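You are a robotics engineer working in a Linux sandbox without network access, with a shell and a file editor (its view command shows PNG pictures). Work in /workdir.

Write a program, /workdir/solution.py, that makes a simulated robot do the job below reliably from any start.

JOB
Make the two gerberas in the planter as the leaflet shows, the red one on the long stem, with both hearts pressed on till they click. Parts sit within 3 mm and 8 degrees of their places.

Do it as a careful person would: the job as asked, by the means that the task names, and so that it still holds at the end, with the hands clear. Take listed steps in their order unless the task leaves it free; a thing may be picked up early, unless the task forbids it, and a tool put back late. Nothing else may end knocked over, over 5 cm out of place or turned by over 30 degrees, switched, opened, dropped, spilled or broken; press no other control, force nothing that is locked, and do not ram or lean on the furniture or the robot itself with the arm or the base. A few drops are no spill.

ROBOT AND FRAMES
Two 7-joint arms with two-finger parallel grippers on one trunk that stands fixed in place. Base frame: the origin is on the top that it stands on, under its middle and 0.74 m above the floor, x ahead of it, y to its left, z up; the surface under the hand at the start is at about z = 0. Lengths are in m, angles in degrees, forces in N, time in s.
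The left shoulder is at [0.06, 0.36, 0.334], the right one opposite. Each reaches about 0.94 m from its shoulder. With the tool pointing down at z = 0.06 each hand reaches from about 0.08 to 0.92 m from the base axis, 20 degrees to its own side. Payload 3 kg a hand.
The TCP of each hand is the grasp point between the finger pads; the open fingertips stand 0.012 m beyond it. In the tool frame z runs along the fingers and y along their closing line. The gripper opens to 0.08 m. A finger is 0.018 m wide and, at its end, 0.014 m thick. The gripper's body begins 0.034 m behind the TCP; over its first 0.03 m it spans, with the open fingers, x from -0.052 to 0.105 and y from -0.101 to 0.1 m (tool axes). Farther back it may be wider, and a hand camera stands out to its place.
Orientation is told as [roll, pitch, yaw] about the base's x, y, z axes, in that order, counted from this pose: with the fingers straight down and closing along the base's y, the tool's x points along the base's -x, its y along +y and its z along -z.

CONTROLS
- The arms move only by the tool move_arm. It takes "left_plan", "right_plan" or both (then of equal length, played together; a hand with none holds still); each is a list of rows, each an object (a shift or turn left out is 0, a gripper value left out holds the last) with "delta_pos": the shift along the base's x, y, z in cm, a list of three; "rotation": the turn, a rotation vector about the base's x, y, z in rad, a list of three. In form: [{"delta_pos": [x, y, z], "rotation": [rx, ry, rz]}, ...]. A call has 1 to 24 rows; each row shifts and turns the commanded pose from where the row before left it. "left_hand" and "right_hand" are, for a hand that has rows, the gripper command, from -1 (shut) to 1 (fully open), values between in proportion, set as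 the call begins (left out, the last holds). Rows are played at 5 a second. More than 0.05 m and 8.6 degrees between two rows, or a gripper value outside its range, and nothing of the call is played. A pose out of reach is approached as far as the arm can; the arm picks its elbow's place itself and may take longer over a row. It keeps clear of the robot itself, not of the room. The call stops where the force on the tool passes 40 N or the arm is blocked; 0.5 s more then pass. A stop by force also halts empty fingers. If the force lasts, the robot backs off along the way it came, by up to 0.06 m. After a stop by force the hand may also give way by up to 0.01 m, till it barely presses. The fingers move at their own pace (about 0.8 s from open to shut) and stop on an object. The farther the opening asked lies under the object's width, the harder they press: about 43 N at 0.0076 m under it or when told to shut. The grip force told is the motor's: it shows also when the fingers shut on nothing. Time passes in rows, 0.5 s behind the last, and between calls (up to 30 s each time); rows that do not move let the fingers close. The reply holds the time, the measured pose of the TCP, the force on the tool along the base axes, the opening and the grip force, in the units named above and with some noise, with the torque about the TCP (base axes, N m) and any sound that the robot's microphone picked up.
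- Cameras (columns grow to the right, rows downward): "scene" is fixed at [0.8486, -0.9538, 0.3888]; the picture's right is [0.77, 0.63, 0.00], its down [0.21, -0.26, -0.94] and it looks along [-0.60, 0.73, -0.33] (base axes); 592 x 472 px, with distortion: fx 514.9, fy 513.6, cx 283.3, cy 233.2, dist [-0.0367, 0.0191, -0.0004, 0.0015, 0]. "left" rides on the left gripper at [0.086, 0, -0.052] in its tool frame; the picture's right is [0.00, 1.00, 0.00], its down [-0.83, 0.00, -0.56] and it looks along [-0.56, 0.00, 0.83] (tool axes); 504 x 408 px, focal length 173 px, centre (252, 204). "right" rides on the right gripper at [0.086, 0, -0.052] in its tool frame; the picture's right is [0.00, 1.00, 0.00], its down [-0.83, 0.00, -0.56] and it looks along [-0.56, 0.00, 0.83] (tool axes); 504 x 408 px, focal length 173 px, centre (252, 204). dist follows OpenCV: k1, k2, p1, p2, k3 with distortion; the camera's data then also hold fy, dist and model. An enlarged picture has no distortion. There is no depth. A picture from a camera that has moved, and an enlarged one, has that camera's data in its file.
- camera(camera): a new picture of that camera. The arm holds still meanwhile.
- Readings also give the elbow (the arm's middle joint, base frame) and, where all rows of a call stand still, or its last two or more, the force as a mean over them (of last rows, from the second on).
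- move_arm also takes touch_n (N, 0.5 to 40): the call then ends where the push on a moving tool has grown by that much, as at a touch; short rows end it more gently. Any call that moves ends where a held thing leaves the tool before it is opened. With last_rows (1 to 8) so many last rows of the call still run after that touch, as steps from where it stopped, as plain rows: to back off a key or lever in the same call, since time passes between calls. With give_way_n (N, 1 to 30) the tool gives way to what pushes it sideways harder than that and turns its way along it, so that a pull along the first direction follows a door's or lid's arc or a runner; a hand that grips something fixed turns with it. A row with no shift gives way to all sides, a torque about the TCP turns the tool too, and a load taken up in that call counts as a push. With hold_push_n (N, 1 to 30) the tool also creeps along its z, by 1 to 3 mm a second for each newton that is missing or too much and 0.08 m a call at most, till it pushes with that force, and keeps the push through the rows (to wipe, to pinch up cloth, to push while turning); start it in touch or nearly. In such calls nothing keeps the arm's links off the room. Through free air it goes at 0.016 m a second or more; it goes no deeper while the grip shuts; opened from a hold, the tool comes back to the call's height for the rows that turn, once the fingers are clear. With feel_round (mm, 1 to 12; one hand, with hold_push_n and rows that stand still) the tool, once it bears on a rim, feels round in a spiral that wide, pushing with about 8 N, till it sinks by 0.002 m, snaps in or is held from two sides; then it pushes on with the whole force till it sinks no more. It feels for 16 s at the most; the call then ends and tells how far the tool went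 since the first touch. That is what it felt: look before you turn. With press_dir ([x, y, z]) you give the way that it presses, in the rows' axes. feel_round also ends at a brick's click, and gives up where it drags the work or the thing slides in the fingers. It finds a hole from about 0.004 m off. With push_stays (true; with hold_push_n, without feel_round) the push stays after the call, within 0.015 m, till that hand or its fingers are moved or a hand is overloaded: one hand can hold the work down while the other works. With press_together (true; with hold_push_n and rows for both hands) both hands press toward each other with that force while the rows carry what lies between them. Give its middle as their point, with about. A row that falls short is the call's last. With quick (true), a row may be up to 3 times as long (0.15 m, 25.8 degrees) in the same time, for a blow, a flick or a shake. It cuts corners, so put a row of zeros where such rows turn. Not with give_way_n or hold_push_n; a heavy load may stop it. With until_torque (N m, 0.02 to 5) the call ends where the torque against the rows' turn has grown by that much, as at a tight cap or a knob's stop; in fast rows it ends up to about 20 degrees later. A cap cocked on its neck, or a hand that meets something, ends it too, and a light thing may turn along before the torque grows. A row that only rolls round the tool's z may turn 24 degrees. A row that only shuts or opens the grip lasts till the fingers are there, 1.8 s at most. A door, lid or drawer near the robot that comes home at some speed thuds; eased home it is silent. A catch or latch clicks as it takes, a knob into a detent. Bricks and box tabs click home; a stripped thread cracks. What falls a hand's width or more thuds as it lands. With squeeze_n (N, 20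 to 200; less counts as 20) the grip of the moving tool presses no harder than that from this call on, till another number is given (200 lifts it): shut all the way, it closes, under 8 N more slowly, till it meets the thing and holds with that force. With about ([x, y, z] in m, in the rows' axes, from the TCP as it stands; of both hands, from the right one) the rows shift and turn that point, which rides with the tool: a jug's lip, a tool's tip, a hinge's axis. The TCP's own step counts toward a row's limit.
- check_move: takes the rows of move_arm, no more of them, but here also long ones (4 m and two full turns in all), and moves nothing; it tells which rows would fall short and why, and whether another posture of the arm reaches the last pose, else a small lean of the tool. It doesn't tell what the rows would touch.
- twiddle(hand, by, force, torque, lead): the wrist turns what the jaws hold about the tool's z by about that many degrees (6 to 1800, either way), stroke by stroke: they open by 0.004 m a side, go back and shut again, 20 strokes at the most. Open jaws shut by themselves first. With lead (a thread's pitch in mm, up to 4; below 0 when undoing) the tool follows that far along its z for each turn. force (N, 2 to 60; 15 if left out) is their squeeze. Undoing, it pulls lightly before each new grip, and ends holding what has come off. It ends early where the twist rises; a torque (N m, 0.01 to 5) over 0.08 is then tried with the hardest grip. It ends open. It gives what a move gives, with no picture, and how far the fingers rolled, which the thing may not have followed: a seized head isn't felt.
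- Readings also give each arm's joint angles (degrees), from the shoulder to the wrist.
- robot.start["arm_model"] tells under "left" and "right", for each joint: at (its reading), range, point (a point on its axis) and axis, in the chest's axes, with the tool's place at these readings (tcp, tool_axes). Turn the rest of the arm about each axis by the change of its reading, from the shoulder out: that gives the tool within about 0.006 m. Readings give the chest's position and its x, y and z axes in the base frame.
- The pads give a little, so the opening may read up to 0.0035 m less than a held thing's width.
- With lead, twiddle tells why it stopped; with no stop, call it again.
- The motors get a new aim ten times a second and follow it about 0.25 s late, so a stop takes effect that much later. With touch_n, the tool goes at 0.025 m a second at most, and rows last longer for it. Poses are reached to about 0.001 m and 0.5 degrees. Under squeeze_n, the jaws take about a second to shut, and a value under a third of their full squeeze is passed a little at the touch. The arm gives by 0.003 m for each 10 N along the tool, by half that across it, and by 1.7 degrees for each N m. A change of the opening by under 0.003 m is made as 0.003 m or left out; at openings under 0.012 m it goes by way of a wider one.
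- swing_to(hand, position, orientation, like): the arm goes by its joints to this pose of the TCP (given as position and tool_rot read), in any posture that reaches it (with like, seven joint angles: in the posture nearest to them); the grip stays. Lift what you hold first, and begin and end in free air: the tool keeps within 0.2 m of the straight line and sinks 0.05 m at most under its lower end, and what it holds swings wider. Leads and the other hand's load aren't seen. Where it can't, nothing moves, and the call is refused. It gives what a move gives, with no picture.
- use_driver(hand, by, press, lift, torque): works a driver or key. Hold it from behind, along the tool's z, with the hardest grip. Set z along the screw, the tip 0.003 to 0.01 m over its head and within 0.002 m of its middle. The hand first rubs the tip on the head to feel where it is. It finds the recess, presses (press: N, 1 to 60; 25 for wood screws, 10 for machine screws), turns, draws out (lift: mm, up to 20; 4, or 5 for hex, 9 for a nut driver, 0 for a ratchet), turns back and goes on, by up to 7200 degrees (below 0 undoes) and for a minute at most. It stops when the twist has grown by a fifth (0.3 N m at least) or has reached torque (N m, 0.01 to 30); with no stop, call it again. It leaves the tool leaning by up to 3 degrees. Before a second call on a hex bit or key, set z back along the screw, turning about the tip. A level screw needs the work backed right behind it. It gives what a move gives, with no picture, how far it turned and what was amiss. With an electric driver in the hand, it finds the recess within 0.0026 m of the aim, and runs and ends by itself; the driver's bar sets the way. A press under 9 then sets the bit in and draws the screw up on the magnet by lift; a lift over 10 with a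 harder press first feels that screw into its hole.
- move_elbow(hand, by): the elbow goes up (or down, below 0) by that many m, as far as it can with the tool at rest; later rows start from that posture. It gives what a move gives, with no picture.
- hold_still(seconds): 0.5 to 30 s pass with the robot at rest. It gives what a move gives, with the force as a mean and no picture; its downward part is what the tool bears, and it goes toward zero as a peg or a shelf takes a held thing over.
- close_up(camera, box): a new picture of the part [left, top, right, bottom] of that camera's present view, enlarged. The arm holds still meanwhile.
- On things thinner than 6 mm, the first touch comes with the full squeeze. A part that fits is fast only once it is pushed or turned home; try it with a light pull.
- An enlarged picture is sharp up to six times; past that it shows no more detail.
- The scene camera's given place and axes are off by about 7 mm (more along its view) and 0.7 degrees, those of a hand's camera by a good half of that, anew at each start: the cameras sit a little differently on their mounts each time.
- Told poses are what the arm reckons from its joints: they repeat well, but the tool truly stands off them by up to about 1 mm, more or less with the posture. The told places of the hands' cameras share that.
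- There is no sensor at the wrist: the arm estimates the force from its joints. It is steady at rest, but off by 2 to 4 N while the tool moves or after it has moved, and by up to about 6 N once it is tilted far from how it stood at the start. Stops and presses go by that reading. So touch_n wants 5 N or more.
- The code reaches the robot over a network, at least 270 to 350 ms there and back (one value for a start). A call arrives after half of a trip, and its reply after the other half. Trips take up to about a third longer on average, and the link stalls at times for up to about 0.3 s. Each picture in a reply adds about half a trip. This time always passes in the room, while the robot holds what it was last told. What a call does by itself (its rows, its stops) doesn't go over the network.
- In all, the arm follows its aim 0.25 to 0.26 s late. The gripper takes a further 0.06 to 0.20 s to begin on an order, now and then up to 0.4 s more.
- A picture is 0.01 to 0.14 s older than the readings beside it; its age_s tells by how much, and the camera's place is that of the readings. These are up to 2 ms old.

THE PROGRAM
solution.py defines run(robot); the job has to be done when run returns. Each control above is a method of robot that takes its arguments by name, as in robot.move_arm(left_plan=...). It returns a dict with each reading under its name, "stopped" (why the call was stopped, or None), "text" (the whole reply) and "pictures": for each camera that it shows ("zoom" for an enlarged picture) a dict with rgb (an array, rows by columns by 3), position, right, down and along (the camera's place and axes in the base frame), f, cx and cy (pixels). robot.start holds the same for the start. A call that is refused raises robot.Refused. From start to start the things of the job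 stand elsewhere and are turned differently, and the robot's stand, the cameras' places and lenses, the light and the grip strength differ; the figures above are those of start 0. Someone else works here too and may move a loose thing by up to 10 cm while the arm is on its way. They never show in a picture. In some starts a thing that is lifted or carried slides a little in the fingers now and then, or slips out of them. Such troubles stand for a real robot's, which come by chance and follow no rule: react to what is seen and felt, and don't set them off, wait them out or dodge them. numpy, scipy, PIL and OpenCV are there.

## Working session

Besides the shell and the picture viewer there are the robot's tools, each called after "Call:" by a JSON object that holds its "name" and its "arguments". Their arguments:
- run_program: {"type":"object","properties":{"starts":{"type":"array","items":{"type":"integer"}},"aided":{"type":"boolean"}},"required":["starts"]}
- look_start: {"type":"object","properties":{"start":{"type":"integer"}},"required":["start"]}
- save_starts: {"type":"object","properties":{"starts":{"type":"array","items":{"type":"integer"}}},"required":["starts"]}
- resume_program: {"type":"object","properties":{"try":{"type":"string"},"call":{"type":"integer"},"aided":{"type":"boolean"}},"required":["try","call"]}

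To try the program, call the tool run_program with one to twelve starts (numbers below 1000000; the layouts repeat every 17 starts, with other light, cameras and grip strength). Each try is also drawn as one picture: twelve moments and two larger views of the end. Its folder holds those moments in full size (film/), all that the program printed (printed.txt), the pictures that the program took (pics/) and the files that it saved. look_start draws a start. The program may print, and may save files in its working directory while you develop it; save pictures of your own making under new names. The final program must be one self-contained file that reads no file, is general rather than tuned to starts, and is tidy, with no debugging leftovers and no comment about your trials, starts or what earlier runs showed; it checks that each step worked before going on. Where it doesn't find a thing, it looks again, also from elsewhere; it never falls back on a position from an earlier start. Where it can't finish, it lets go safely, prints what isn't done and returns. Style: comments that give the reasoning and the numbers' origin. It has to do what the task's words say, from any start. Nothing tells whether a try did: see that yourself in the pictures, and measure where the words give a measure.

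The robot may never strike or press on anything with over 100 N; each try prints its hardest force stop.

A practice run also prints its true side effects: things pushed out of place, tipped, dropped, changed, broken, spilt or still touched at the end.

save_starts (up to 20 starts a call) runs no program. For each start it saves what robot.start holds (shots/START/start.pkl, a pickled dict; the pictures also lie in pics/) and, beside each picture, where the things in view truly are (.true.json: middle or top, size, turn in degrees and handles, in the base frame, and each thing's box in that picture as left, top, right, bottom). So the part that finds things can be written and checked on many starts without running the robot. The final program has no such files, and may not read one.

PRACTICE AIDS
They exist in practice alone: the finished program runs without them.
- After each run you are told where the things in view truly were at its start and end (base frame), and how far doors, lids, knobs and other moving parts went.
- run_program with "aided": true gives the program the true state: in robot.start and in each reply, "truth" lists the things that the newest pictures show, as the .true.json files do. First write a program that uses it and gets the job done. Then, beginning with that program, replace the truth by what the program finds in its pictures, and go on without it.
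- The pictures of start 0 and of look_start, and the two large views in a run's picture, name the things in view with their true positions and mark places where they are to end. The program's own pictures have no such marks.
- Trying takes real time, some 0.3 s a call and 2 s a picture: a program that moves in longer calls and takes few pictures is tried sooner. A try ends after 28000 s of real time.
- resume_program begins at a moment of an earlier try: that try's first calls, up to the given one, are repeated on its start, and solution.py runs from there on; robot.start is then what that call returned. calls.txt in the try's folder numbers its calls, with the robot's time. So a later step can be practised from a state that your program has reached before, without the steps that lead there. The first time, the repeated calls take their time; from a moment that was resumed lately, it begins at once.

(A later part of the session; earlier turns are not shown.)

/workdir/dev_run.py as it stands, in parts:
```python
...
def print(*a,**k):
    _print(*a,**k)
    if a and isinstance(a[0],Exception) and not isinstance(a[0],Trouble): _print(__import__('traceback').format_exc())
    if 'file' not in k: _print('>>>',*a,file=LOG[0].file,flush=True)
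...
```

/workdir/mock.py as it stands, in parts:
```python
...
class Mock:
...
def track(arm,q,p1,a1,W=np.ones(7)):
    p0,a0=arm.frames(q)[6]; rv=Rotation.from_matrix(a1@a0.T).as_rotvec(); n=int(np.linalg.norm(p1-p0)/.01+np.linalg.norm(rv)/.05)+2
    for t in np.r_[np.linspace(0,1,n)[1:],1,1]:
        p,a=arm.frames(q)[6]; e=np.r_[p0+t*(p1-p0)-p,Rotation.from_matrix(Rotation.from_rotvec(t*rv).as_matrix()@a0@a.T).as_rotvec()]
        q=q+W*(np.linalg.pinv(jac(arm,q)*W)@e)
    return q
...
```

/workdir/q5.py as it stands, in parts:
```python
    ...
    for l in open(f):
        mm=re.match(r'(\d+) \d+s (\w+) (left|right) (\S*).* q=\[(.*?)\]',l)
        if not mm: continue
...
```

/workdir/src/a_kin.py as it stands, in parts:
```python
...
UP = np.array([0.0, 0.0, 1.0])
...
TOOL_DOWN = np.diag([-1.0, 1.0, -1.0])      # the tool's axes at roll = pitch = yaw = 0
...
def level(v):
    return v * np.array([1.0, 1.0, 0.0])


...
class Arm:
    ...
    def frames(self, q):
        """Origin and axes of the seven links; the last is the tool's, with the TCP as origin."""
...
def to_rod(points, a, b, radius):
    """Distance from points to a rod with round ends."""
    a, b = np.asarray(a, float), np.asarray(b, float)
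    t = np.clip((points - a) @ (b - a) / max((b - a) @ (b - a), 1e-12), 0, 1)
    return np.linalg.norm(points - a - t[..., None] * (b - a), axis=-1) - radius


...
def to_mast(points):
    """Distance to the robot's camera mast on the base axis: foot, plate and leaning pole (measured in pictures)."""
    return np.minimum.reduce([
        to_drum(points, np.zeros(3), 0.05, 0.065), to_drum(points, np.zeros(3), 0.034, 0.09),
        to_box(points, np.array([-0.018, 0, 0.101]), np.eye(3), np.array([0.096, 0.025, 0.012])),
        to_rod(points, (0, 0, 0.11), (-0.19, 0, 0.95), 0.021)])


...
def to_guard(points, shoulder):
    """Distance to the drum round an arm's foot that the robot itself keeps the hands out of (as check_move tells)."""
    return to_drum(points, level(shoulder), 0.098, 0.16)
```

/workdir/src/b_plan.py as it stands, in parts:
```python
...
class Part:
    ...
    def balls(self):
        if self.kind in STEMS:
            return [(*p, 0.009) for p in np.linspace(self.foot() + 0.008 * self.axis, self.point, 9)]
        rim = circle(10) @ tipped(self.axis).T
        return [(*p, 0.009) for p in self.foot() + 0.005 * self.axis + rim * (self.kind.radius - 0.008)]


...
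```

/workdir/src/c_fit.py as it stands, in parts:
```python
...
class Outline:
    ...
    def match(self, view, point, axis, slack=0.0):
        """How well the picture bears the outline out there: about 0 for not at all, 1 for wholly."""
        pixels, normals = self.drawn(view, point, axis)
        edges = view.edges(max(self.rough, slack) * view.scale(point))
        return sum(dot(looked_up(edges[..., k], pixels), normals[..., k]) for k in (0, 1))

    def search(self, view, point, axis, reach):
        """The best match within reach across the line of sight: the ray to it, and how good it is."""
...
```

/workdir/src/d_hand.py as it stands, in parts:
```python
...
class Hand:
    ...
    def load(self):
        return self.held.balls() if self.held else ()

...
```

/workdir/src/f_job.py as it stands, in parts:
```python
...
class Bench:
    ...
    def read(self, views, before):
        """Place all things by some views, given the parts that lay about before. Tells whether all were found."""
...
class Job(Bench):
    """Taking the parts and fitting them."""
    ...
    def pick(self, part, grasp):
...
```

```bash
cd /workdir && sed -n 231,236p runs/037_start138/calls.txt | cut -c1-400; grep -h "robot's body" runs/03[3-7]*/log.txt | wc -l; grep -h "robot's body" runs/037_start138/log.txt | head -3 | cut -c1-700; cat dev_guard.py | head -60; sed -n '/large red ring \[0.297/,$p' runs/037_start144/log.txt | grep -A12 "PICK large red" | tail -16 | cut -c1-200
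```

```text
231 368.1 s swing_to
232 370.3 s swing_to
233 370.6 s check_move
234 372.0 s swing_to
235 372.4 s check_move
236 380.2 s move_arm
35
233 457s check_move right can_go<approach<pick  {'right hand would fall short': "row 4, 5 (row 4: the arm would meet the robot's body; short by 0.012 m and 0.0 degrees; no clear posture reaches the last pose from here; it does with the tool turned by [15.0, 0.0, -3.0] degrees about the base axes)"}
235 459s check_move right can_go<approach<pick  {'right hand would fall short': "row 4, 5 (row 4: the arm would meet the robot's body; short by 0.009 m and 0.0 degrees; no clear posture reaches the last pose from here; it does with the tool turned by [15.0, 0.0, -3.0] degrees about the base axes)"}
239 475s check_move right can_go<approach<pick  {'right hand would fall short': "row 5 (row 5: the arm would meet the robot's body; short by 0.012 m and 0.0 degrees; no clear posture reaches the last pose from here; it does with the tool turned by [-4.0, 14.0, 4.0] degrees about the base axes)"}

import pickle,re
def run(robot):
    job=Job(robot); L,R=job.hands; rng=np.random.default_rng(1); out=[]
    L.go(np.array([.42,.05,.42])); R.go(np.array([.35,-.45,.45])); R.swing(held_high(-0.9)); L.swing(L.arm.solve(np.array([.35,0,.35]),tool_axes(-.8),0)[0])
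    L.grip(.04)
    for i in range(900):
        if i==600: L.grip(.08)
        if i==750: R.swing(held_high(0.3))
        which=rng.choice(3,p=[.7,.15,.15])
        c=[level(R.arm.shoulder),level(L.arm.shoulder),np.zeros(3)][which]
        for _ in range(100):
            phi=np.radians([rng.uniform(-20,120),rng.uniform(-150,60),rng.uniform(-80,100)][which]); z=rng.choice([.015,.015,.05,.1,.15,.22])
            yaw=rng.uniform(-np.pi,np.pi); pitch=rng.choice([0,0,0,.25,-.3,.5]); axes=tool_axes(yaw,pitch)
            r0=[.26,.34,.2][which]; p0=c+r0*heading(phi)+z*UP
            q,free=L.arm.solve(np.array([p0,p0-.08*heading(phi)]),axes,0)
            if free.min()>.1 and (which==2 or apart(p0,0)>.14): break
        else: continue
        # turn the wrist the way that the joint can
        mid=level(p0)*.5+np.array([.2,0,.3]); total=(q[0,6]-q[0,0])-(L.q[6]-L.q[0])
        a1=turn(2,-total/2)@L.axes; a2=turn(2,-total)@L.axes
        poses=[(mid,a1),(level(p0)+.3*UP,a2),(p0,axes)]+[(p0-.009*k*heading(phi),axes) for k in range(1,22)]
        rows=[]; p,a=L.tcp,L.axes
        for p2,a2 in poses:
            rows.append({'delta_pos':(100*(p2-p)).tolist(),'rotation':Rotation.from_matrix(a2@a.T).as_rotvec().tolist()}); p,a=p2,a2
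        try: r=robot.check_move(left_plan=rows)
        except robot.Refused as e: r={'refused':str(e)}
        out.append(dict(which=which,phi=phi,z=z,yaw=yaw,pitch=pitch,poses=poses,opening=L.opening,rq=R.q,text=' '.join(str(v) for k,v in r.items() if 'short' in k or k=='refused')))
    pickle.dump(out,open('guard.pkl','wb'))
280 550s move_arm right go<pick<pick t=439.8 [0.2978,0.0352,0.0164] [0.1,-0.1,-10.1] F[1.3,0.0,4.2] w=0.0327 q=[58,26,0,142,-1,12,70] stopped in row 2 (right hand): the force on the tool changed by as
281 552s move_arm right grip<pick<pick t=440.8 [0.2978,0.0352,0.0164] [0.1,-0.1,-10.1] F[1.3,0.3,4.3] w=0.0327 q=[58,26,0,142,-1,12,70]  
--
PICK large red ring [0.297 0.035 0.011] right worth 0.020 pitch 0.00 True tilt 0
311 615s move_arm right grip<pick<pick t=482.0 [0.1842,0.0639,0.1737] [-0.2,0.1,-14.9] F[1.9,-0.6,0.6] w=0.0333 q=[69,-2,5,148,0,34,88]  
312 618s swing_to right swing<follow<travel t=483.7 [0.296,0.0348,0.1164] [0.0,0.1,-40.0] F[1.6,-0.6,1.1] w=0.0333 q=[61,9,-2,145,1,26,98] dq=2.0  
313 618s check_move right can_go<approach<pick  
314 619s close_up right look_at<measure<pick #122  
   sight 0.77 [-0.4 -0.1  0. ] measure
315 619s check_move right can_go<measure<pick  
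316 622s move_arm right go<measure<pick t=489.2 [0.3439,-0.0039,0.0567] [0.0,0.1,-40.0] F[0.2,-0.4,1.4] w=0.0333 q=[52,18,-1,145,1,17,91]  
317 623s close_up right look_at<measure<pick #123  
   sight 0.76 [1.2 0.1 0. ] measure
318 626s move_arm right go<pick<pick t=493.0 [0.2974,0.0348,0.0457] [0.0,0.0,-40.0] F[1.7,-1.0,1.6] w=0.0333 q=[59,21,0,144,0,16,99]  
319 627s move_arm right go<pick<pick t=495.0 [0.298,0.0347,0.0167] [0.0,0.0,-40.0] F[-0.7,0.6,2.2] w=0.0333 q=[59,26,0,142,1,12,98]  
320 628s move_arm right go<settle<pick t=496.2 [0.297,0.0348,0.0164] [0.0,0.0,-40.0] F[0.1,-0.2,3.4] w=0.0333 q=[59,26,0,142,0,12,99]  
```

```bash
cd /workdir && cat mock.py | head -30; cat > z1.py <<'E'
from mock import *
import re
j=Job(Mock(5)); H={h.name:h for h in j.hands}
out=[]
for run in sorted(glob.glob('runs/03[0-9]*')):
    try: L=open(run+'/log.txt').read().split('\n')
    except: continue
    last={}; pick=None
    for l in L:
        w=l.split()
        if l.startswith('PICK'): pick=np.array(list(map(float,re.search(r'\[(.*?)\]',l).group(1).split()))),l
        if len(w)<5 or not w[0].isdigit(): continue
        m=re.search(r't=\S+ (\[.*?\]) (\[.*?\]) F\S+ w=(\S+) q=(\[.*?\])',l)
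        if m: last[w[3]]=[np.array(eval(x)) for x in m.groups()]
        if w[2]=='check_move' and 'approach<pick' in w[4] and 'tilt 0' in pick[1]:
            h=H[w[3]]; tcp,rot,wd,q=last[w[3]]; q=np.radians(q)*h.arm.sign; ax=Rotation.from_euler('xyz',rot,degrees=True).as_matrix()@TOOL_DOWN
            away=UP if 'stem' in pick[1] else -ax[:,2]
            t0=h.arm.frames(q)[6][0]
            m=re.search(r"row (\d+): the arm would meet the robot's body; short by ([\d.]+)",l)
            if m:
                k=int(m.group(1)); d=[.02,.04,.055,.07,.085,.1][k-1] if 0 else None
                out.append((run[5:],w[0],h.name,q,tcp-t0,away,float(wd),k,float(m.group(2)),l[l.index("row"):][:18]))
            elif 'fall short' not in l: out.append((run[5:],w[0],h.name,q,tcp-t0,away,float(wd),0,0,''))
pickle.dump(out,open('z1.pkl','wb'))
for run,n,name,q,e,away,wd,k,short,txt in out:
    if not k: continue
    h=H[name]; qq,_=h.arm.track(q,e-away*.1)
    b,r,link=h.arm.balls(qq,wd); s=[]
    for sh in (h.arm.shoulder,h.other.arm.shoulder):
        g=to_guard(b,sh)-r; g[link<2]=9; i=g.argmin(); s.append('%5.0f link%d ball%d z%.2f'%(1000*g[i],link[i],i,b[i,2]))
    g=to_mast(b)-r; g[link<2]=9; i=g.argmin(); s.append('%5.0f link%d'%(1000*g[i],link[i]))
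    print(run,n,name,txt,short,'own',s[0],'| other',s[1],'| mast',s[2],np.round(h.arm.frames(qq)[6][0],3),'w%.3f'%wd)
E
python3 z1.py
```

```text
import pickle,time,sys,copy
for f in 'src/a_kin.py src/b_plan.py src/c_fit.py src/d_hand.py src/e_find.py src/e_find_z.py src/f_job.py dev_truth.py'.split(): exec(compile(open(f).read(),f,'exec'))
from truth import truth
class Mock:
    class Refused(Exception): pass
    def __init__(s,n):
        s.start=pickle.load(open(f'shots/{n}/start.pkl','rb')); s.A={k:Arm(k,s.start) for k in('left','right')}
        s.q={k:np.radians(s.start[k+'_joint angles'])*s.A[k].sign for k in s.A}; s.w={k:.08 for k in s.A}; s.n=0; s.swings=0
    def reply(s):
        s.n+=1; r={'stopped':None,'text':''}
        for k,a in s.A.items():
            p,R=a.frames(s.q[k])[6]; r[k+'_position']=p.tolist(); r[k+'_tool_rot']=Rotation.from_matrix(R@TOOL_DOWN).as_euler('xyz',degrees=True).tolist()
            r[k+'_joint angles']=np.degrees(s.q[k]*a.sign).tolist(); r[k+'_width']=s.w[k]
        return r
    def swing_to(s,hand,position,orientation,like): s.swings+=1; s.q[hand]=np.radians(like)*s.A[hand].sign; return s.reply()
    def check_move(s,**k): return {'stopped':None}
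    def move_arm(s,touch_n=None,**k):
        for n,a in s.A.items():
            if n+'_hand' in k: s.w[n]=(k[n+'_hand']+1)*.04
            if n+'_plan' in k:
                p,R=a.frames(s.q[n])[6]
                for row in k[n+'_plan']:
                    p=p+np.array(row.get('delta_pos',[0,0,0]))/100; R=Rotation.from_rotvec(row.get('rotation',[0,0,0])).as_matrix()@R
                if k[n+'_plan']!=[{}]:
                    s.q[n]=track(a,s.q[n],p,R)
        return s.reply()
def jac(arm,q):
    F=arm.frames(q); p=F[6][0]; J=np.zeros((6,7))
    for k,(o,r) in enumerate(F):
        ax=r[:,1] if k%2 else r[:,2]Traceback (most recent call last):
  File "/workdir/z1.py", line 5, in <module>
    for run in sorted(glob.glob('runs/03[0-9]*')):
                      ^^^^
NameError: name 'glob' is not defined. Did you forget to import 'glob'?
```

```bash
cd /workdir && sed -i 's/^import re/import re,glob/' z1.py && python3 z1.py
```

```text
031_start52 132 left row 5 (row 5: the  0.029 own   271 link4 ball17 z0.28 | other    14 link6 ball42 z0.08 | mast    25 link4 [ 0.059 -0.177  0.017] w0.033
032_start40 113 right row 3, 4 (row 3: t 0.014 own   300 link2 ball8 z0.52 | other     5 link6 ball31 z0.10 | mast    49 link4 [0.107 0.212 0.014] w0.080
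033_start121 229 right row 5 (row 5: the  0.015 own   271 link2 ball8 z0.48 | other     5 link6 ball40 z0.08 | mast   150 link2 [0.187 0.289 0.018] w0.034
033_start121 231 right row 4, 5 (row 4: t 0.007 own   271 link2 ball8 z0.48 | other     6 link6 ball40 z0.08 | mast   150 link2 [0.187 0.288 0.018] w0.034
033_start121 233 right row 5 (row 5: the  0.014 own   273 link2 ball8 z0.48 | other     3 link6 ball40 z0.08 | mast   157 link2 [0.187 0.288 0.018] w0.034
033_start123 133 left row 3, 4, 5 (row 3 0.01 own    80 link5 ball20 z0.27 | other   560 link4 ball18 z0.27 | mast   322 link2 [0.35  0.478 0.128] w0.033
033_start123 136 left row 3, 4, 5 (row 3 0.011 own    86 link5 ball20 z0.27 | other   555 link4 ball18 z0.27 | mast   318 link2 [0.374 0.452 0.115] w0.033
033_start123 141 left row 3, 4, 5 (row 3 0.009 own   -14 link6 ball42 z0.10 | other   518 link4 ball18 z0.21 | mast   253 link4 [0.234 0.47  0.053] w0.033
033_start124 177 left row 4 (row 4: the  0.011 own   290 link4 ball18 z0.20 | other     5 link6 ball40 z0.09 | mast    18 link4 [ 0.065 -0.225  0.019] w0.032
033_start124 179 left row 4 (row 4: the  0.011 own   290 link4 ball18 z0.20 | other     5 link6 ball40 z0.09 | mast    18 link4 [ 0.065 -0.225  0.019] w0.032
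033_start124 183 left row 5 (row 5: the  0.008 own   258 link4 ball17 z0.25 | other     2 link6 ball40 z0.09 | mast    24 link4 [ 0.063 -0.225  0.019] w0.032
033_start125 111 right row 3, 4 (row 3: t 0.016 own   300 link2 ball8 z0.52 | other     4 link6 ball31 z0.10 | mast    49 link4 [0.105 0.212 0.014] w0.080
035_start121 306 right row 4, 5 (row 4: t 0.008 own   272 link2 ball8 z0.48 | other     6 link6 ball40 z0.08 | mast   153 link2 [0.186 0.287 0.018] w0.034
035_start121 308 right row 4, 5 (row 4: t 0.006 own   272 link2 ball8 z0.48 | other     5 link6 ball40 z0.08 | mast   152 link2 [0.186 0.287 0.018] w0.034
035_start121 314 right row 5 (row 5: the  0.015 own   268 link2 ball8 z0.48 | other     4 link6 ball38 z0.06 | mast   116 link4 [0.206 0.292 0.018] w0.075
037_start138 233 right row 4, 5 (row 4: t 0.012 own   272 link2 ball8 z0.48 | other     8 link6 ball40 z0.08 | mast   151 link2 [0.187 0.285 0.018] w0.034
037_start138 235 right row 4, 5 (row 4: t 0.009 own   272 link2 ball8 z0.48 | other     7 link6 ball40 z0.08 | mast   151 link2 [0.186 0.286 0.018] w0.034
037_start138 239 right row 5 (row 5: the  0.012 own   269 link2 ball8 z0.48 | other     3 link6 ball38 z0.06 | mast   117 link4 [0.207 0.291 0.018] w0.075
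037_start138 241 right row 5 (row 5: the  0.012 own   269 link2 ball8 z0.48 | other     3 link6 ball38 z0.06 | mast   117 link4 [0.207 0.291 0.018] w0.075
037_start138 247 right row 5 (row 5: the  0.03 own   281 link2 ball8 z0.49 | other     3 link7 ball50 z0.02 | mast    90 link4 [0.166 0.28  0.02 ] w0.075
037_start138 249 right row 5 (row 5: the  0.03 own   281 link2 ball8 z0.49 | other     3 link7 ball50 z0.02 | mast    89 link4 [0.166 0.28  0.019] w0.075
037_start140 165 left row 3, 4, 5 (row 3 0.012 own   -96 link6 ball24 z0.07 | other   509 link4 ball18 z0.20 | mast   234 link4 [0.098 0.435 0.009] w0.033
037_start140 168 left row 3, 4, 5 (row 3 0.011 own    61 link5 ball20 z0.25 | other   552 link4 ball18 z0.24 | mast   303 link2 [0.359 0.442 0.075] w0.033
037_start140 173 left row 3, 4, 5 (row 3 0.012 own    26 link4 ball18 z0.21 | other   553 link4 ball18 z0.21 | mast   286 link2 [0.283 0.483 0.043] w0.033
037_start140 178 left row 3, 4, 5 (row 3 0.011 own    51 link5 ball20 z0.25 | other   546 link4 ball18 z0.24 | mast   295 link2 [0.333 0.474 0.096] w0.033
037_start140 181 left row 1, 2, 3, 4, 5  0.021 own    59 link5 ball20 z0.25 | other   550 link4 ball18 z0.24 | mast   303 link4 [0.359 0.435 0.074] w0.033
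037_start141 169 left row 4 (row 4: the  0.016 own   290 link2 ball8 z0.50 | other     4 link6 ball40 z0.09 | mast    22 link4 [ 0.062 -0.225  0.019] w0.031
037_start141 171 left row 4 (row 4: the  0.016 own   290 link2 ball8 z0.50 | other     4 link6 ball40 z0.09 | mast    22 link4 [ 0.062 -0.225  0.019] w0.031
037_start141 175 left row 4 (row 4: the  0.005 own   254 link4 ball17 z0.24 | other     2 link6 ball40 z0.09 | mast    12 link4 [ 0.062 -0.226  0.019] w0.031
037_start141 178 left row 5 (row 5: the  0.013 own   259 link4 ball17 z0.25 | other     3 link6 ball40 z0.09 | mast    25 link4 [ 0.061 -0.226  0.02 ] w0.031
037_start142 67 right row 1, 3, 4 (row 1 0.01 own   300 link2 ball8 z0.52 | other     3 link6 ball31 z0.10 | mast    48 link4 [0.103 0.212 0.014] w0.080
037_start142 71 right row 5 (row 5: the  0.005 own   297 link5 ball20 z0.19 | other     0 link6 ball42 z0.10 | mast    33 link4 [0.135 0.22  0.016] w0.080
```

```bash
cd /workdir && cat > z2.py <<'E'
from mock import *
j=Job(Mock(5)); H={h.name:h for h in j.hands}
R=[]
for run,n,name,q,e,away,wd,k,short,txt in pickle.load(open('z1.pkl','rb')):
    h=H[name]; qq,fr=h.arm.track(q,e-away*.1)
    b,r,link=h.arm.balls(qq,wd); sh=h.other.arm.shoulder
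    g=to_guard(b,sh)-r; g[link<2]=9; i=g.argmin()
    if g[i]<.025: R.append((g[i],k>0,run[:3]+run[-3:],n,i,link[i],b[i,2],np.degrees(np.arctan2(*(b[i]-sh)[[1,0]]))*np.sign(sh[1]),np.degrees(np.arccos(away[2])),short))
for x in sorted(R): print('%5.1f %s %s %s ball%d link%d z%.3f phi%.0f tilt%.0f %s'%(1000*x[0],'FAIL' if x[1] else 'ok  ',*x[2:]))
E
python3 z2.py; sed -n '/^PICK sepal ring \[0.34/,/PICK large/p' runs/037_start140/log.txt | grep -v close_up | head -32 | cut -c1-330
```

```text
  0.3 FAIL 037142 71 ball42 link6 z0.100 phi-36 tilt14 0.005
  2.3 FAIL 037141 175 ball40 link6 z0.088 phi-90 tilt20 0.005
  2.4 FAIL 033124 183 ball40 link6 z0.088 phi-87 tilt20 0.008
  2.7 FAIL 037138 239 ball38 link6 z0.061 phi-58 tilt14 0.012
  2.8 FAIL 037138 241 ball38 link6 z0.062 phi-58 tilt14 0.012
  2.9 ok   033124 185 ball40 link6 z0.089 phi-89 tilt20 0
  3.1 FAIL 037138 249 ball50 link7 z0.017 phi-56 tilt20 0.03
  3.1 FAIL 033121 233 ball40 link6 z0.084 phi-31 tilt10 0.014
  3.3 FAIL 037138 247 ball50 link7 z0.018 phi-55 tilt20 0.03
  3.3 FAIL 037142 67 ball31 link6 z0.095 phi-46 tilt0 0.01
  3.3 ok   033125 64 ball38 link6 z0.060 phi-95 tilt14 0
  3.4 FAIL 037141 178 ball40 link6 z0.088 phi-87 tilt20 0.013
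  3.7 FAIL 037141 169 ball40 link6 z0.088 phi-92 tilt20 0.016
  3.8 FAIL 035121 314 ball38 link6 z0.062 phi-59 tilt14 0.015
  3.8 FAIL 037141 171 ball40 link6 z0.088 phi-92 tilt20 0.016
  4.2 FAIL 033125 111 ball31 link6 z0.095 phi-46 tilt0 0.016
  5.0 FAIL 032t40 113 ball31 link6 z0.096 phi-45 tilt0 0.014
  5.2 FAIL 033124 179 ball40 link6 z0.088 phi-92 tilt20 0.011
  5.2 FAIL 033121 229 ball40 link6 z0.084 phi-35 tilt10 0.015
  5.3 FAIL 033124 177 ball40 link6 z0.088 phi-92 tilt20 0.011
  5.3 ok   033121 238 ball39 link6 z0.061 phi12 tilt39 0
  5.4 FAIL 035121 308 ball40 link6 z0.084 phi-36 tilt11 0.006
  5.4 ok   032t39 444 ball37 link6 z0.062 phi-57 tilt20 0
  5.9 FAIL 035121 306 ball40 link6 z0.084 phi-36 tilt11 0.008
  6.0 FAIL 033121 231 ball40 link6 z0.084 phi-35 tilt11 0.007
  7.2 ok   032t40 66 ball42 link6 z0.100 phi-36 tilt14 0
  7.2 FAIL 037138 235 ball40 link6 z0.084 phi-36 tilt10 0.009
  7.5 FAIL 037138 233 ball40 link6 z0.084 phi-36 tilt10 0.012
  8.3 ok   037142 76 ball40 link6 z0.085 phi-60 tilt20 0
  8.3 ok   031107 172 ball37 link6 z0.064 phi-56 tilt20 0
  8.4 ok   033125 115 ball40 link6 z0.085 phi-59 tilt20 0
  8.5 ok   033120 139 ball31 link6 z0.095 phi-69 tilt0 0
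  8.7 ok   033122 175 ball35 link6 z0.097 phi-74 tilt0 0
  8.9 ok   033123 395 ball35 link6 z0.096 phi-38 tilt0 0
  9.5 ok   037140 393 ball35 link6 z0.095 phi-38 tilt0 0
  9.9 ok   034135 154 ball39 link6 z0.063 phi-89 tilt14 0
 10.2 ok   037136 131 ball41 link6 z0.092 phi-91 tilt0 0
 10.6 ok   032t40 117 ball40 link6 z0.085 phi-58 tilt20 0
 10.7 ok   037141 182 ball42 link6 z0.127 phi-104 tilt39 0
 11.7 ok   037137 166 ball31 link6 z0.096 phi-69 tilt0 0
 12.1 ok   037144 136 ball42 link6 z0.080 phi-94 tilt0 0
 12.1 ok   033124 238 ball42 link6 z0.126 phi-104 tilt39 0
 12.9 ok   034127 138 ball42 link6 z0.079 phi-94 tilt0 0
 13.1 ok   031t52 139 ball42 link6 z0.078 phi-61 tilt0 0
 13.8 FAIL 031t52 132 ball42 link6 z0.080 phi-119 tilt0 0.029
 14.0 ok   034135 279 ball38 link6 z0.060 phi-46 tilt0 0
 14.5 ok   033125 443 ball35 link6 z0.094 phi9 tilt0 0
 15.7 ok   034135 128 ball35 link6 z0.096 phi-76 tilt0 0
 15.8 ok   037142 419 ball35 link6 z0.094 phi9 tilt0 0
 16.9 ok   032t40 835 ball42 link6 z0.077 phi-39 tilt0 0
 17.5 ok   033125 481 ball42 link6 z0.100 phi-61 tilt14 0
 17.6 ok   034128 129 ball36 link6 z0.059 phi-85 tilt0 0
 18.4 ok   037145 131 ball36 link6 z0.060 phi-86 tilt0 0
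 18.5 ok   034131 137 ball37 link6 z0.059 phi-93 tilt0 0
 19.4 ok   034129 365 ball42 link6 z0.061 phi3 tilt10 0
 21.6 ok   037146 325 ball42 link6 z0.062 phi2 tilt11 0
 22.0 ok   037145 290 ball35 link6 z0.097 phi-76 tilt0 0
 22.6 ok   034128 286 ball35 link6 z0.096 phi-76 tilt0 0
 23.1 ok   032t40 509 ball39 link6 z0.062 phi-39 tilt14 0
 23.6 ok   037140 357 ball35 link6 z0.097 phi-62 tilt0 0
 24.1 ok   033123 358 ball35 link6 z0.097 phi-62 tilt0 0
 24.8 ok   034132 268 ball35 link6 z0.097 phi-52 tilt0 0
PICK sepal ring [0.344 0.388 0.011] left worth 0.019 pitch 0.00 True tilt 0
156 337s move_arm left grip<pick<pick t=236.7 [0.3325,0.1304,0.7669] [-0.1,0.1,-40.1] F[-0.5,1.8,-1.2] w=0.0334 q=[36,-8,3,57,1,131,0]  
157 339s swing_to right swing<follow<rest t=238.9 [0.3267,0.0727,0.3888] [0.6,1.0,-179.0] F[0.4,-0.3,1.2] w=0.0182 q=[56,-9,2,120,-1,68,-122] dq=0.3  
158 340s swing_to right swing<follow<rest t=240.7 [0.2921,-0.0845,0.4505] [0.0,0.0,172.1] F[-0.1,-1.4,0.1] w=0.0182 q=[50,-36,0,135,0,81,-122] dq=0.4  
159 341s swing_to right swing<follow<rest t=243.1 [0.3113,-0.0611,0.6359] [0.0,0.0,110.8] F[-0.4,-0.3,-0.3] w=0.0182 q=[48,-22,1,96,0,106,-61] dq=1.5  
160 343s swing_to right swing<follow<rest t=245.6 [0.2888,-0.0872,0.7669] [0.0,-0.1,49.9] F[-0.3,-2.3,0.4] w=0.0182 q=[47,-9,2,58,0,131,0] dq=3.2  
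161 344s swing_to left swing<follow<travel t=247.7 [0.464,0.398,0.6476] [13.5,0.8,-15.7] F[0.9,-0.3,-0.5] w=0.0334 q=[44,-26,-28,94,-26,108,-5] dq=1.0  
162 345s swing_to left swing<follow<travel t=249.7 [0.4617,0.5687,0.3737] [15.9,10.3,-22.3] F[0.0,-0.2,-1.0] w=0.0334 q=[47,-40,-55,132,-51,82,-12] dq=3.1  
REFUSED swing_to it found no way there; nothing moved left [0.344 0.388 0.117] [ 56. -60. -86. 169. -80.  61. -16.]
163 346s check_move left trace<swing<follow  
164 350s move_arm left trace<swing<follow t=256.4 [0.3433,0.3877,0.116] [0.2,-0.2,-59.6] F[-0.1,1.8,0.9] w=0.0334 q=[43,-26,-66,173,-55,29,-29]  
165 350s check_move left can_go<approach<pick  {'left hand would fall short': "row 3, 4, 5 (row 3: the arm would meet the robot's body; short by 0.012 m and 0.0 degrees; another posture of the arm reaches the last pose)"}
REFUSED swing_to it found no way there; nothing moved left [0.344 0.388 0.117] [ 56. -60. -86. 169. -80.  61. -51.]
166 351s check_move left trace<swing<follow  
167 354s move_arm left trace<swing<follow t=263.1 [0.3439,0.3889,0.1172] [-0.2,0.2,-95.1] F[-1.0,0.7,1.2] w=0.0334 q=[43,-27,-66,173,-54,31,-65]  
168 355s check_move left can_go<approach<pick  {'left hand would fall short': "row 3, 4, 5 (row 3: the arm would meet the robot's body; short by 0.011 m and 0.0 degrees; another posture of the arm reaches the last pose)"}
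REFUSED swing_to it found no way there; nothing moved left [0.344 0.389 0.127] [ 50. -43. -76. 171. -67.  46.   5.]
169 356s check_move left trace<swing<follow  
170 359s move_arm left trace<swing<follow t=269.8 [0.3446,0.3897,0.1276] [-0.1,-0.1,-33.2] F[-1.6,-0.4,0.3] w=0.0334 q=[35,-26,-56,174,-46,30,-9]  
REFUSED swing_to it found no way there; nothing moved left [0.344 0.388 0.117] [ 56. -60. -86. 169. -80.  61.  74.]
171 359s check_move left trace<swing<follow  
172 362s move_arm left trace<swing<follow t=276.1 [0.3444,0.3887,0.1168] [0.2,0.0,30.2] F[-1.7,0.3,0.2] w=0.0334 q=[36,-22,-56,174,-45,26,54]  
173 362s check_move left can_go<approach<pick  {'left hand would fall short': "row 3, 4, 5 (row 3: the arm would meet the robot's body; short by 0.012 m and 0.0 degrees; another posture of the arm reaches the last pose)"}
REFUSED swing_to it found no way there; nothing moved left [0.345 0.39  0.135] [ 46. -41. -71. 172. -63.  44. -21.]
174 363s check_move left trace<swing<follow  
175 367s move_arm left trace<swing<follow t=282.8 [0.3458,0.3895,0.1351] [0.3,-0.6,-55.7] F[-0.3,1.1,0.4] w=0.0334 q=[42,-35,-66,172,-57,38,-25]  
REFUSED swing_to it found no way there; nothing moved left [0.344 0.388 0.117] [ 56. -60. -86. 169. -80.  61. -96.]
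176 367s check_move left trace<swing<follow  
177 370s move_arm left trace<swing<follow t=289.1 [0.3439,0.3884,0.1165] [-0.1,-0.3,-139.9] F[-2.2,1.2,0.2] w=0.0334 q=[43,-26,-66,173,-54,30,-111]  
178 370s check_move left can_go<approach<pick  {'left hand would fall short': "row 3, 4, 5 (row 3: the arm would meet the robot's body; short by 0.011 m and 0.0 degrees; another posture of the arm reaches the last pose)"}
REFUSED swing_to it found no way there; nothing moved left [0.344 0.388 0.117] [  56.  -60.  -86.  169.  -80.   61. -196.]
179 372s check_move left trace<swing<follow  
```

```bash
cd /workdir && sed -n '/^179 372s/,/PICK large/p' runs/037_start140/log.txt | grep -v close_up | head -22 | cut -c1-230; grep -h -c REFUSED runs/03[3-7]*/log.txt | xargs; grep -h REFUSED runs/03[3-7]*/log.txt | cut -c1-200 | sed 's/it found no way there; nothing moved/noway/' | awk '!s[$0]++' | head -50
```

```text
179 372s check_move left trace<swing<follow  
180 374s move_arm left trace<swing<follow t=295.8 [0.3442,0.3877,0.1179] [0.0,0.3,121.0] F[-1.7,0.6,0.1] w=0.0334 q=[44,-27,-66,173,-54,30,-209]  
181 375s check_move left can_go<approach<pick  {'left hand would fall short': "row 1, 2, 3, 4, 5 (row 1: the arm would meet the robot's body; short by 0.021 m and 0.0 degrees; another posture of the arm reaches the last pose)"}
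182 378s swing_to left swing<follow<travel t=299.4 [0.3278,0.4708,0.1889] [4.6,-10.8,-109.0] F[-2.0,1.2,-1.4] w=0.0334 q=[-2,-34,-32,171,-9,44,-130] dq=0.8  
183 379s swing_to left swing<follow<travel t=302.2 [0.3157,0.5107,0.2453] [-24.4,-12.6,18.8] F[-0.6,0.9,1.6] w=0.0334 q=[-50,-40,7,170,39,57,-52] dq=2.1  
184 381s swing_to left swing<follow<travel t=304.3 [0.3643,0.4297,0.2252] [-15.0,-4.4,33.6] F[-1.9,1.6,0.6] w=0.0334 q=[-58,-50,46,170,59,59,-26] dq=0.1  
185 382s swing_to left swing<follow<travel t=306.5 [0.3438,0.3878,0.1168] [-0.2,-0.1,54.9] F[-0.8,0.5,0.3] w=0.0334 q=[-68,-63,87,169,82,64,-1] dq=3.2  
186 382s check_move left can_go<approach<pick  
   sight 0.72 [-0.9  2.6  0. ] measure
188 383s check_move left can_go<measure<pick  
189 386s move_arm left go<measure<pick t=311.9 [0.3785,0.4382,0.0567] [-0.2,0.0,54.8] F[-0.8,-0.6,0.5] w=0.0334 q=[-93,-63,104,159,93,60,-15]  
   sight 0.77 [-0.1  0.4  0. ] measure
191 389s move_arm left go<pick<pick t=315.6 [0.3432,0.3911,0.0464] [0.2,0.1,55.3] F[-1.2,0.8,0.8] w=0.0334 q=[-80,-60,106,165,97,57,-8]  
192 390s move_arm left go<pick<pick t=317.6 [0.3438,0.3907,0.0165] [0.1,0.2,55.3] F[-0.5,1.0,-0.1] w=0.0334 q=[-86,-62,114,163,104,56,-11]  
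193 390s move_arm left go<settle<pick t=318.6 [0.3425,0.3911,0.0165] [0.1,0.2,55.3] F[-0.1,1.5,-0.4] w=0.0334 q=[-86,-61,114,163,104,56,-11]  
   sight 0.92 [-0.1 -0.2  0. ] sighted
195 392s move_arm left grip<close_on<pick t=320.6 [0.3426,0.391,0.0166] [0.1,0.2,55.3] F[-0.1,1.5,0.1] w=0.0179 q=[-86,-61,114,163,104,56,-11]  
   sight 0.81 [-0.2 -0.3  0. ] sighted
197 395s move_arm left go<pick<pick t=322.7 [0.3426,0.3907,0.116] [0.2,0.2,55.3] F[-0.4,0.6,0.5] w=0.0179 q=[-68,-60,87,169,81,62,-1]  
198 400s swing_to left swing<follow<travel t=326.6 [0.3793,0.4528,0.2589] [-4.9,-0.5,47.0] F[-0.1,0.8,-0.3] w=0.0179 q=[-57,-45,42,162,39,58,0] dq=1.8  
199 402s swing_to left swing<follow<travel t=328.8 [0.2908,0.6364,0.3] [0.0,-0.1,48.9] F[0.3,0.5,-1.6] w=0.0179 q=[-49,-32,-1,155,-1,57,-1] dq=1.2  
200 405s swing_to left swing<follow<travel t=331.0 [0.3487,0.5037,0.339] [3.3,-1.5,16.7] F[-1.0,2.3,0.1] w=0.0179 q=[-8,-45,-15,156,-15,66,4] dq=0.2  
0 0 0 5 1 0 0 0 1 0 0 0 0 1 0 0 0 1 0 0 0 1 7 0 1 0 0 0 0 0
REFUSED swing_to noway left [0.346 0.39  0.117] [ 57. -59. -86. 169. -80.  61. -21.]
REFUSED swing_to noway left [0.346 0.39  0.117] [ 57. -59. -86. 169. -80.  61. -61.]
REFUSED swing_to noway left [0.346 0.391 0.126] [ 50. -43. -77. 171. -68.  46.  -0.]
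REFUSED swing_to noway left [0.346 0.39  0.117] [ 57. -59. -86. 169. -80.  61.  74.]
REFUSED swing_to noway left [0.291 0.405 0.107] [ 46. -61. -94. 167. -54.  64.  75.]
REFUSED swing_to noway left [ 0.696 -0.225  0.262] [  48.   72.   10.   24.  -52.   71. -158.]
REFUSED swing_to noway right [ 0.356 -0.347  0.115] [ 67. -56. -87. 168. -79.  58. -77.]
REFUSED swing_to noway left [-0.01  -0.052  0.657] [ 76.  -9.  13.  78.  17. 121.   6.]
REFUSED swing_to noway left [ 0.006 -0.224  0.284] [ 95.   9.  -0. 114.   0.  57.  65.]
REFUSED swing_to noway right [-0.008 -0.164  0.362] [ 76. -64.  67. 157. -13.  97.  49.]
REFUSED swing_to noway left [0.344 0.388 0.117] [ 56. -60. -86. 169. -80.  61. -16.]
REFUSED swing_to noway left [0.344 0.388 0.117] [ 56. -60. -86. 169. -80.  61. -51.]
REFUSED swing_to noway left [0.344 0.389 0.127] [ 50. -43. -76. 171. -67.  46.   5.]
REFUSED swing_to noway left [0.344 0.388 0.117] [ 56. -60. -86. 169. -80.  61.  74.]
REFUSED swing_to noway left [0.345 0.39  0.135] [ 46. -41. -71. 172. -63.  44. -21.]
REFUSED swing_to noway left [0.344 0.388 0.117] [ 56. -60. -86. 169. -80.  61. -96.]
REFUSED swing_to noway left [0.344 0.388 0.117] [  56.  -60.  -86.  169.  -80.   61. -196.]
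REFUSED swing_to noway left [0.343 0.481 0.117] [ 44. -56. -87. 166. -78.  58.   2.]
```

```bash
cd /workdir && cat > z3.py <<'E'
from mock import *
import re,glob
j=Job(Mock(4)); H={h.name:h for h in j.hands}
def own(h,q):
    b,r,k=h.arm.balls(np.radians(q)*h.arm.sign,.034); o=[]
    for hi in (k>=5,k==4):
        d=np.linalg.norm(b[hi][:,None]-b[k<=1],axis=-1)-r[hi][:,None]-r[k<=1]; i,m=np.unravel_index(d.argmin(),d.shape); o+=[round(1000*d.min()),np.flatnonzero(hi)[i],m]
    rod=to_rod(b,level(h.arm.shoulder),h.arm.shoulder,0)-r
    return o+[round(1000*rod[k>=5].min()),round(1000*rod[k==4].min()),round(1000*(to_guard(b,h.arm.shoulder)-r)[k==4].min()),round(1000*(to_guard(b,h.arm.shoulder)-r)[k>=5].min())]
S=set(); ok=[]
for f in glob.glob('runs/03[2-7]*/log.txt'):
    for l in open(f):
        m=re.match(r'REFUSED.*moved (\w+) \[.*?\] \[(.*?)\]',l)
        if m:
            q=np.array(m.group(2).split(),float)
            if q[3]>150: print('REF',m.group(1),q,*own(H[m.group(1)],q))
        m=re.match(r'\d+ \S+ (swing_to|move_arm) (\w+) .* q=(\[.*?\])',l)
        if m:
            q=np.array(eval(m.group(3)))
            if q[3]>160 and tuple(q[:6]) not in S: S.add(tuple(q[:6])); ok.append((own(H[m.group(2)],q),m.group(1),m.group(2),q))
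for key in (0,3,6,7,8):
    print()
    for o in sorted(ok,key=lambda o:o[0][key])[:5]: print(key,o[1],o[2],o[3],*o[0])
E
python3 z3.py
```

```text
REF left [ 56. -60. -86. 169. -80.  61. -16.] 56 20 3 -25 17 3 186 105 131 95
REF left [ 56. -60. -86. 169. -80.  61. -51.] 56 20 3 -25 17 3 186 105 131 89
REF left [ 50. -43. -76. 171. -67.  46.   5.] 48 20 3 -17 17 3 175 102 137 103
REF left [ 56. -60. -86. 169. -80.  61.  74.] 56 20 3 -25 17 3 185 105 131 89
REF left [ 46. -41. -71. 172. -63.  44. -21.] 45 20 3 -11 17 3 169 100 142 94
REF left [ 56. -60. -86. 169. -80.  61. -96.] 56 20 3 -25 17 3 186 105 131 132
REF left [  56.  -60.  -86.  169.  -80.   61. -196.] 56 20 3 -25 17 3 186 105 131 95
REF right [ 67. -56. -87. 168. -79.  58. -77.] 61 20 3 -20 17 3 191 111 129 111
REF right [ 76. -64.  67. 157. -13.  97.  49.] 44 42 4 104 14 7 163 231 239 168
REF left [ 57. -59. -86. 169. -80.  61. -21.] 56 20 3 -25 17 3 186 105 130 90
REF left [ 57. -59. -86. 169. -80.  61. -61.] 56 20 3 -25 17 3 186 105 130 92
REF left [ 50. -43. -77. 171. -68.  46.  -0.] 47 20 3 -19 17 3 175 101 135 109
REF left [ 57. -59. -86. 169. -80.  61.  74.] 56 20 3 -25 17 3 183 105 130 87
REF left [ 46. -61. -94. 167. -54.  64.  75.] 67 20 3 6 17 3 176 135 152 78
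REF left [ 44. -56. -87. 166. -78.  58.   2.] 72 20 3 -8 17 3 203 122 138 129
REF right [ 76. -64.  67. 156. -13.  97.  50.] 50 42 4 106 14 7 169 235 245 173

0 move_arm right [ -5 -55  48 164  29  92 -25] 20 42 4 87 14 7 127 221 287 118
0 move_arm right [102 -75 -68 164 -40  97  57] 23 42 3 58 17 3 130 167 256 103
0 move_arm right [104 -81 -74 164 -47 100  61] 25 42 3 42 17 3 132 159 240 97
0 move_arm right [ -7 -50  54 167  34  84 -25] 26 42 4 80 14 7 128 212 251 97
0 move_arm right [-13 -76  68 164  41  97 -58] 27 42 4 87 14 7 132 221 260 106

3 move_arm left [102 -43 -67 172 -59  47   6] 47 20 3 -2 17 3 169 104 156 100
3 move_arm left [106 -57 -69 170 -63  62  10] 57 20 3 -1 17 3 180 111 179 114
3 move_arm left [ 95 -59 -71 169 -65  63 -17] 61 20 3 -1 17 3 186 114 180 115
3 move_arm left [105 -57 -69 170 -63  60  10] 57 20 3 -1 17 3 180 111 179 116
3 move_arm left [ 88 -79 -71 168 -69  83  26] 66 20 3 -1 17 3 180 116 204 121

6 move_arm left [-88 -34 119 169  73  64 -23] 55 42 0 75 14 7 99 199 114 1
6 move_arm left [-89 -34 119 169  73  64 -24] 53 42 0 75 14 7 101 199 114 3
6 move_arm left [-88 -34 119 169  73  63 -23] 55 42 0 75 14 7 102 199 114 4
6 move_arm left [-88 -34 118 169  73  63 -23] 56 42 0 75 14 7 105 200 116 7
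6 move_arm right [ 26 -39 121 170  60  40 -60] 64 42 0 73 14 7 116 182 92 18

7 move_arm left [ 43 -26 -66 173 -55  29 -29] 43 20 3 1 17 3 163 103 125 92
7 move_arm left [ 43 -27 -66 173 -54  31 -65] 43 20 3 2 17 3 163 104 128 82
7 move_arm left [  43  -26  -66  173  -54   30 -111] 43 20 3 2 17 3 163 104 126 127
7 move_arm left [  44  -27  -66  173  -54   30 -209] 43 20 3 2 17 3 163 104 128 92
7 move_arm left [102 -43 -67 172 -59  47   6] 47 20 3 -2 17 3 169 104 156 100

8 move_arm left [ -13  -73  131  165   72   32 -106] 82 20 0 85 14 7 143 167 69 45
8 move_arm left [ -20  -76  136  162   80   28 -112] 83 20 0 92 14 7 141 167 69 43
8 move_arm left [ -18  -74  130  166   79   29 -116] 79 20 0 82 14 7 141 168 70 43
8 move_arm left [-41 -30 127 169  18  16 -58] 76 20 4 75 14 7 159 170 82 65
8 move_arm left [-41 -30 127 169  18  17 -58] 76 20 4 75 14 7 159 170 82 62
```

```bash
cd /workdir && ls && wc -l src/*.py && cat build.py && cat ed.py
```

```text
build.py
data.py
dd.py
dev_aided.py
dev_drop.py
dev_guard.py
dev_head.py
dev_inject.py
dev_inject2.py
dev_log.py
dev_probe.py
dev_run.py
dev_slide.py
dev_slip.py
dev_t5.py
dev_truth.py
dev_turn.py
dev_x.py
dump.py
e1.py
e2.py
e3.py
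e9.py
ed.py
f1.py
f2.py
f3.py
f4.py
g0.png
g1.png
g1.py
g2.png
g2.py
guardS.pkl
h1.py
lay.py
lg.py
lib.py
m1.png
m10.pkl
m2.png
mm.py
mock.py
mont.py
o1.txt
o2.txt
p1.py
p2.py
p3.py
p4.py
p5.py
p6.py
p7.py
pics
plot.py
pole.py
q1.py
q2.py
q3.py
q4.py
q5.py
q6.py
q7.py
q8.py
q9.py
r1.py
r2.py
r3.py
rect.py
runs
s1.py
s2.py
s3.py
s4.py
shots
solution.py
src
src_bak1
src_bak2
src_bak3
src_bak4
src_bak5
src_bak6
start0
sv.py
t1.py
t2.py
t3.py
t4.py
t5.py
top.py
trk.py
truth.py
u1.py
u2.py
v1.py
w1.py
w2.py
w3.py
w4.py
w5.py
w6.py
w7.py
w8.py
w9.py
x1.py
x2.py
x3.py
y1.pkl
y1.py
y2.py
y3.py
y4.py
y5.py
y6.py
z1.pkl
z1.py
z2.py
z3.py
   270 src/a_kin.py
   328 src/b_plan.py
   163 src/c_fit.py
   254 src/d_hand.py
   208 src/e_find.py
   148 src/e_find_z.py
   901 src/f_job.py
  2272 total
import sys,glob
extra=sys.argv[1:]
src=''.join(open(f).read() for f in sorted(glob.glob('/workdir/src/*.py')))
open('/workdir/solution.py','w').write(src+''.join(open(f).read() for f in extra))
def sub(f,a,b,n=1):
    s=open(f).read(); assert s.count(a)>=1,(f,a); assert n==0 or s.count(a)==1,(f,a,'many'); open(f,'w').write(s.replace(a,b))
def between(f,a,b,new):
    s=open(f).read(); i=s.index(a); j=s.index(b,i) if b else len(s); open(f,'w').write(s[:i]+new+s[j:])
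A='src/a_kin.py'; B='src/b_plan.py'; C='src/c_fit.py'; H='src/d_hand.py'; F='src/e_find.py'; J='src/f_job.py'
```

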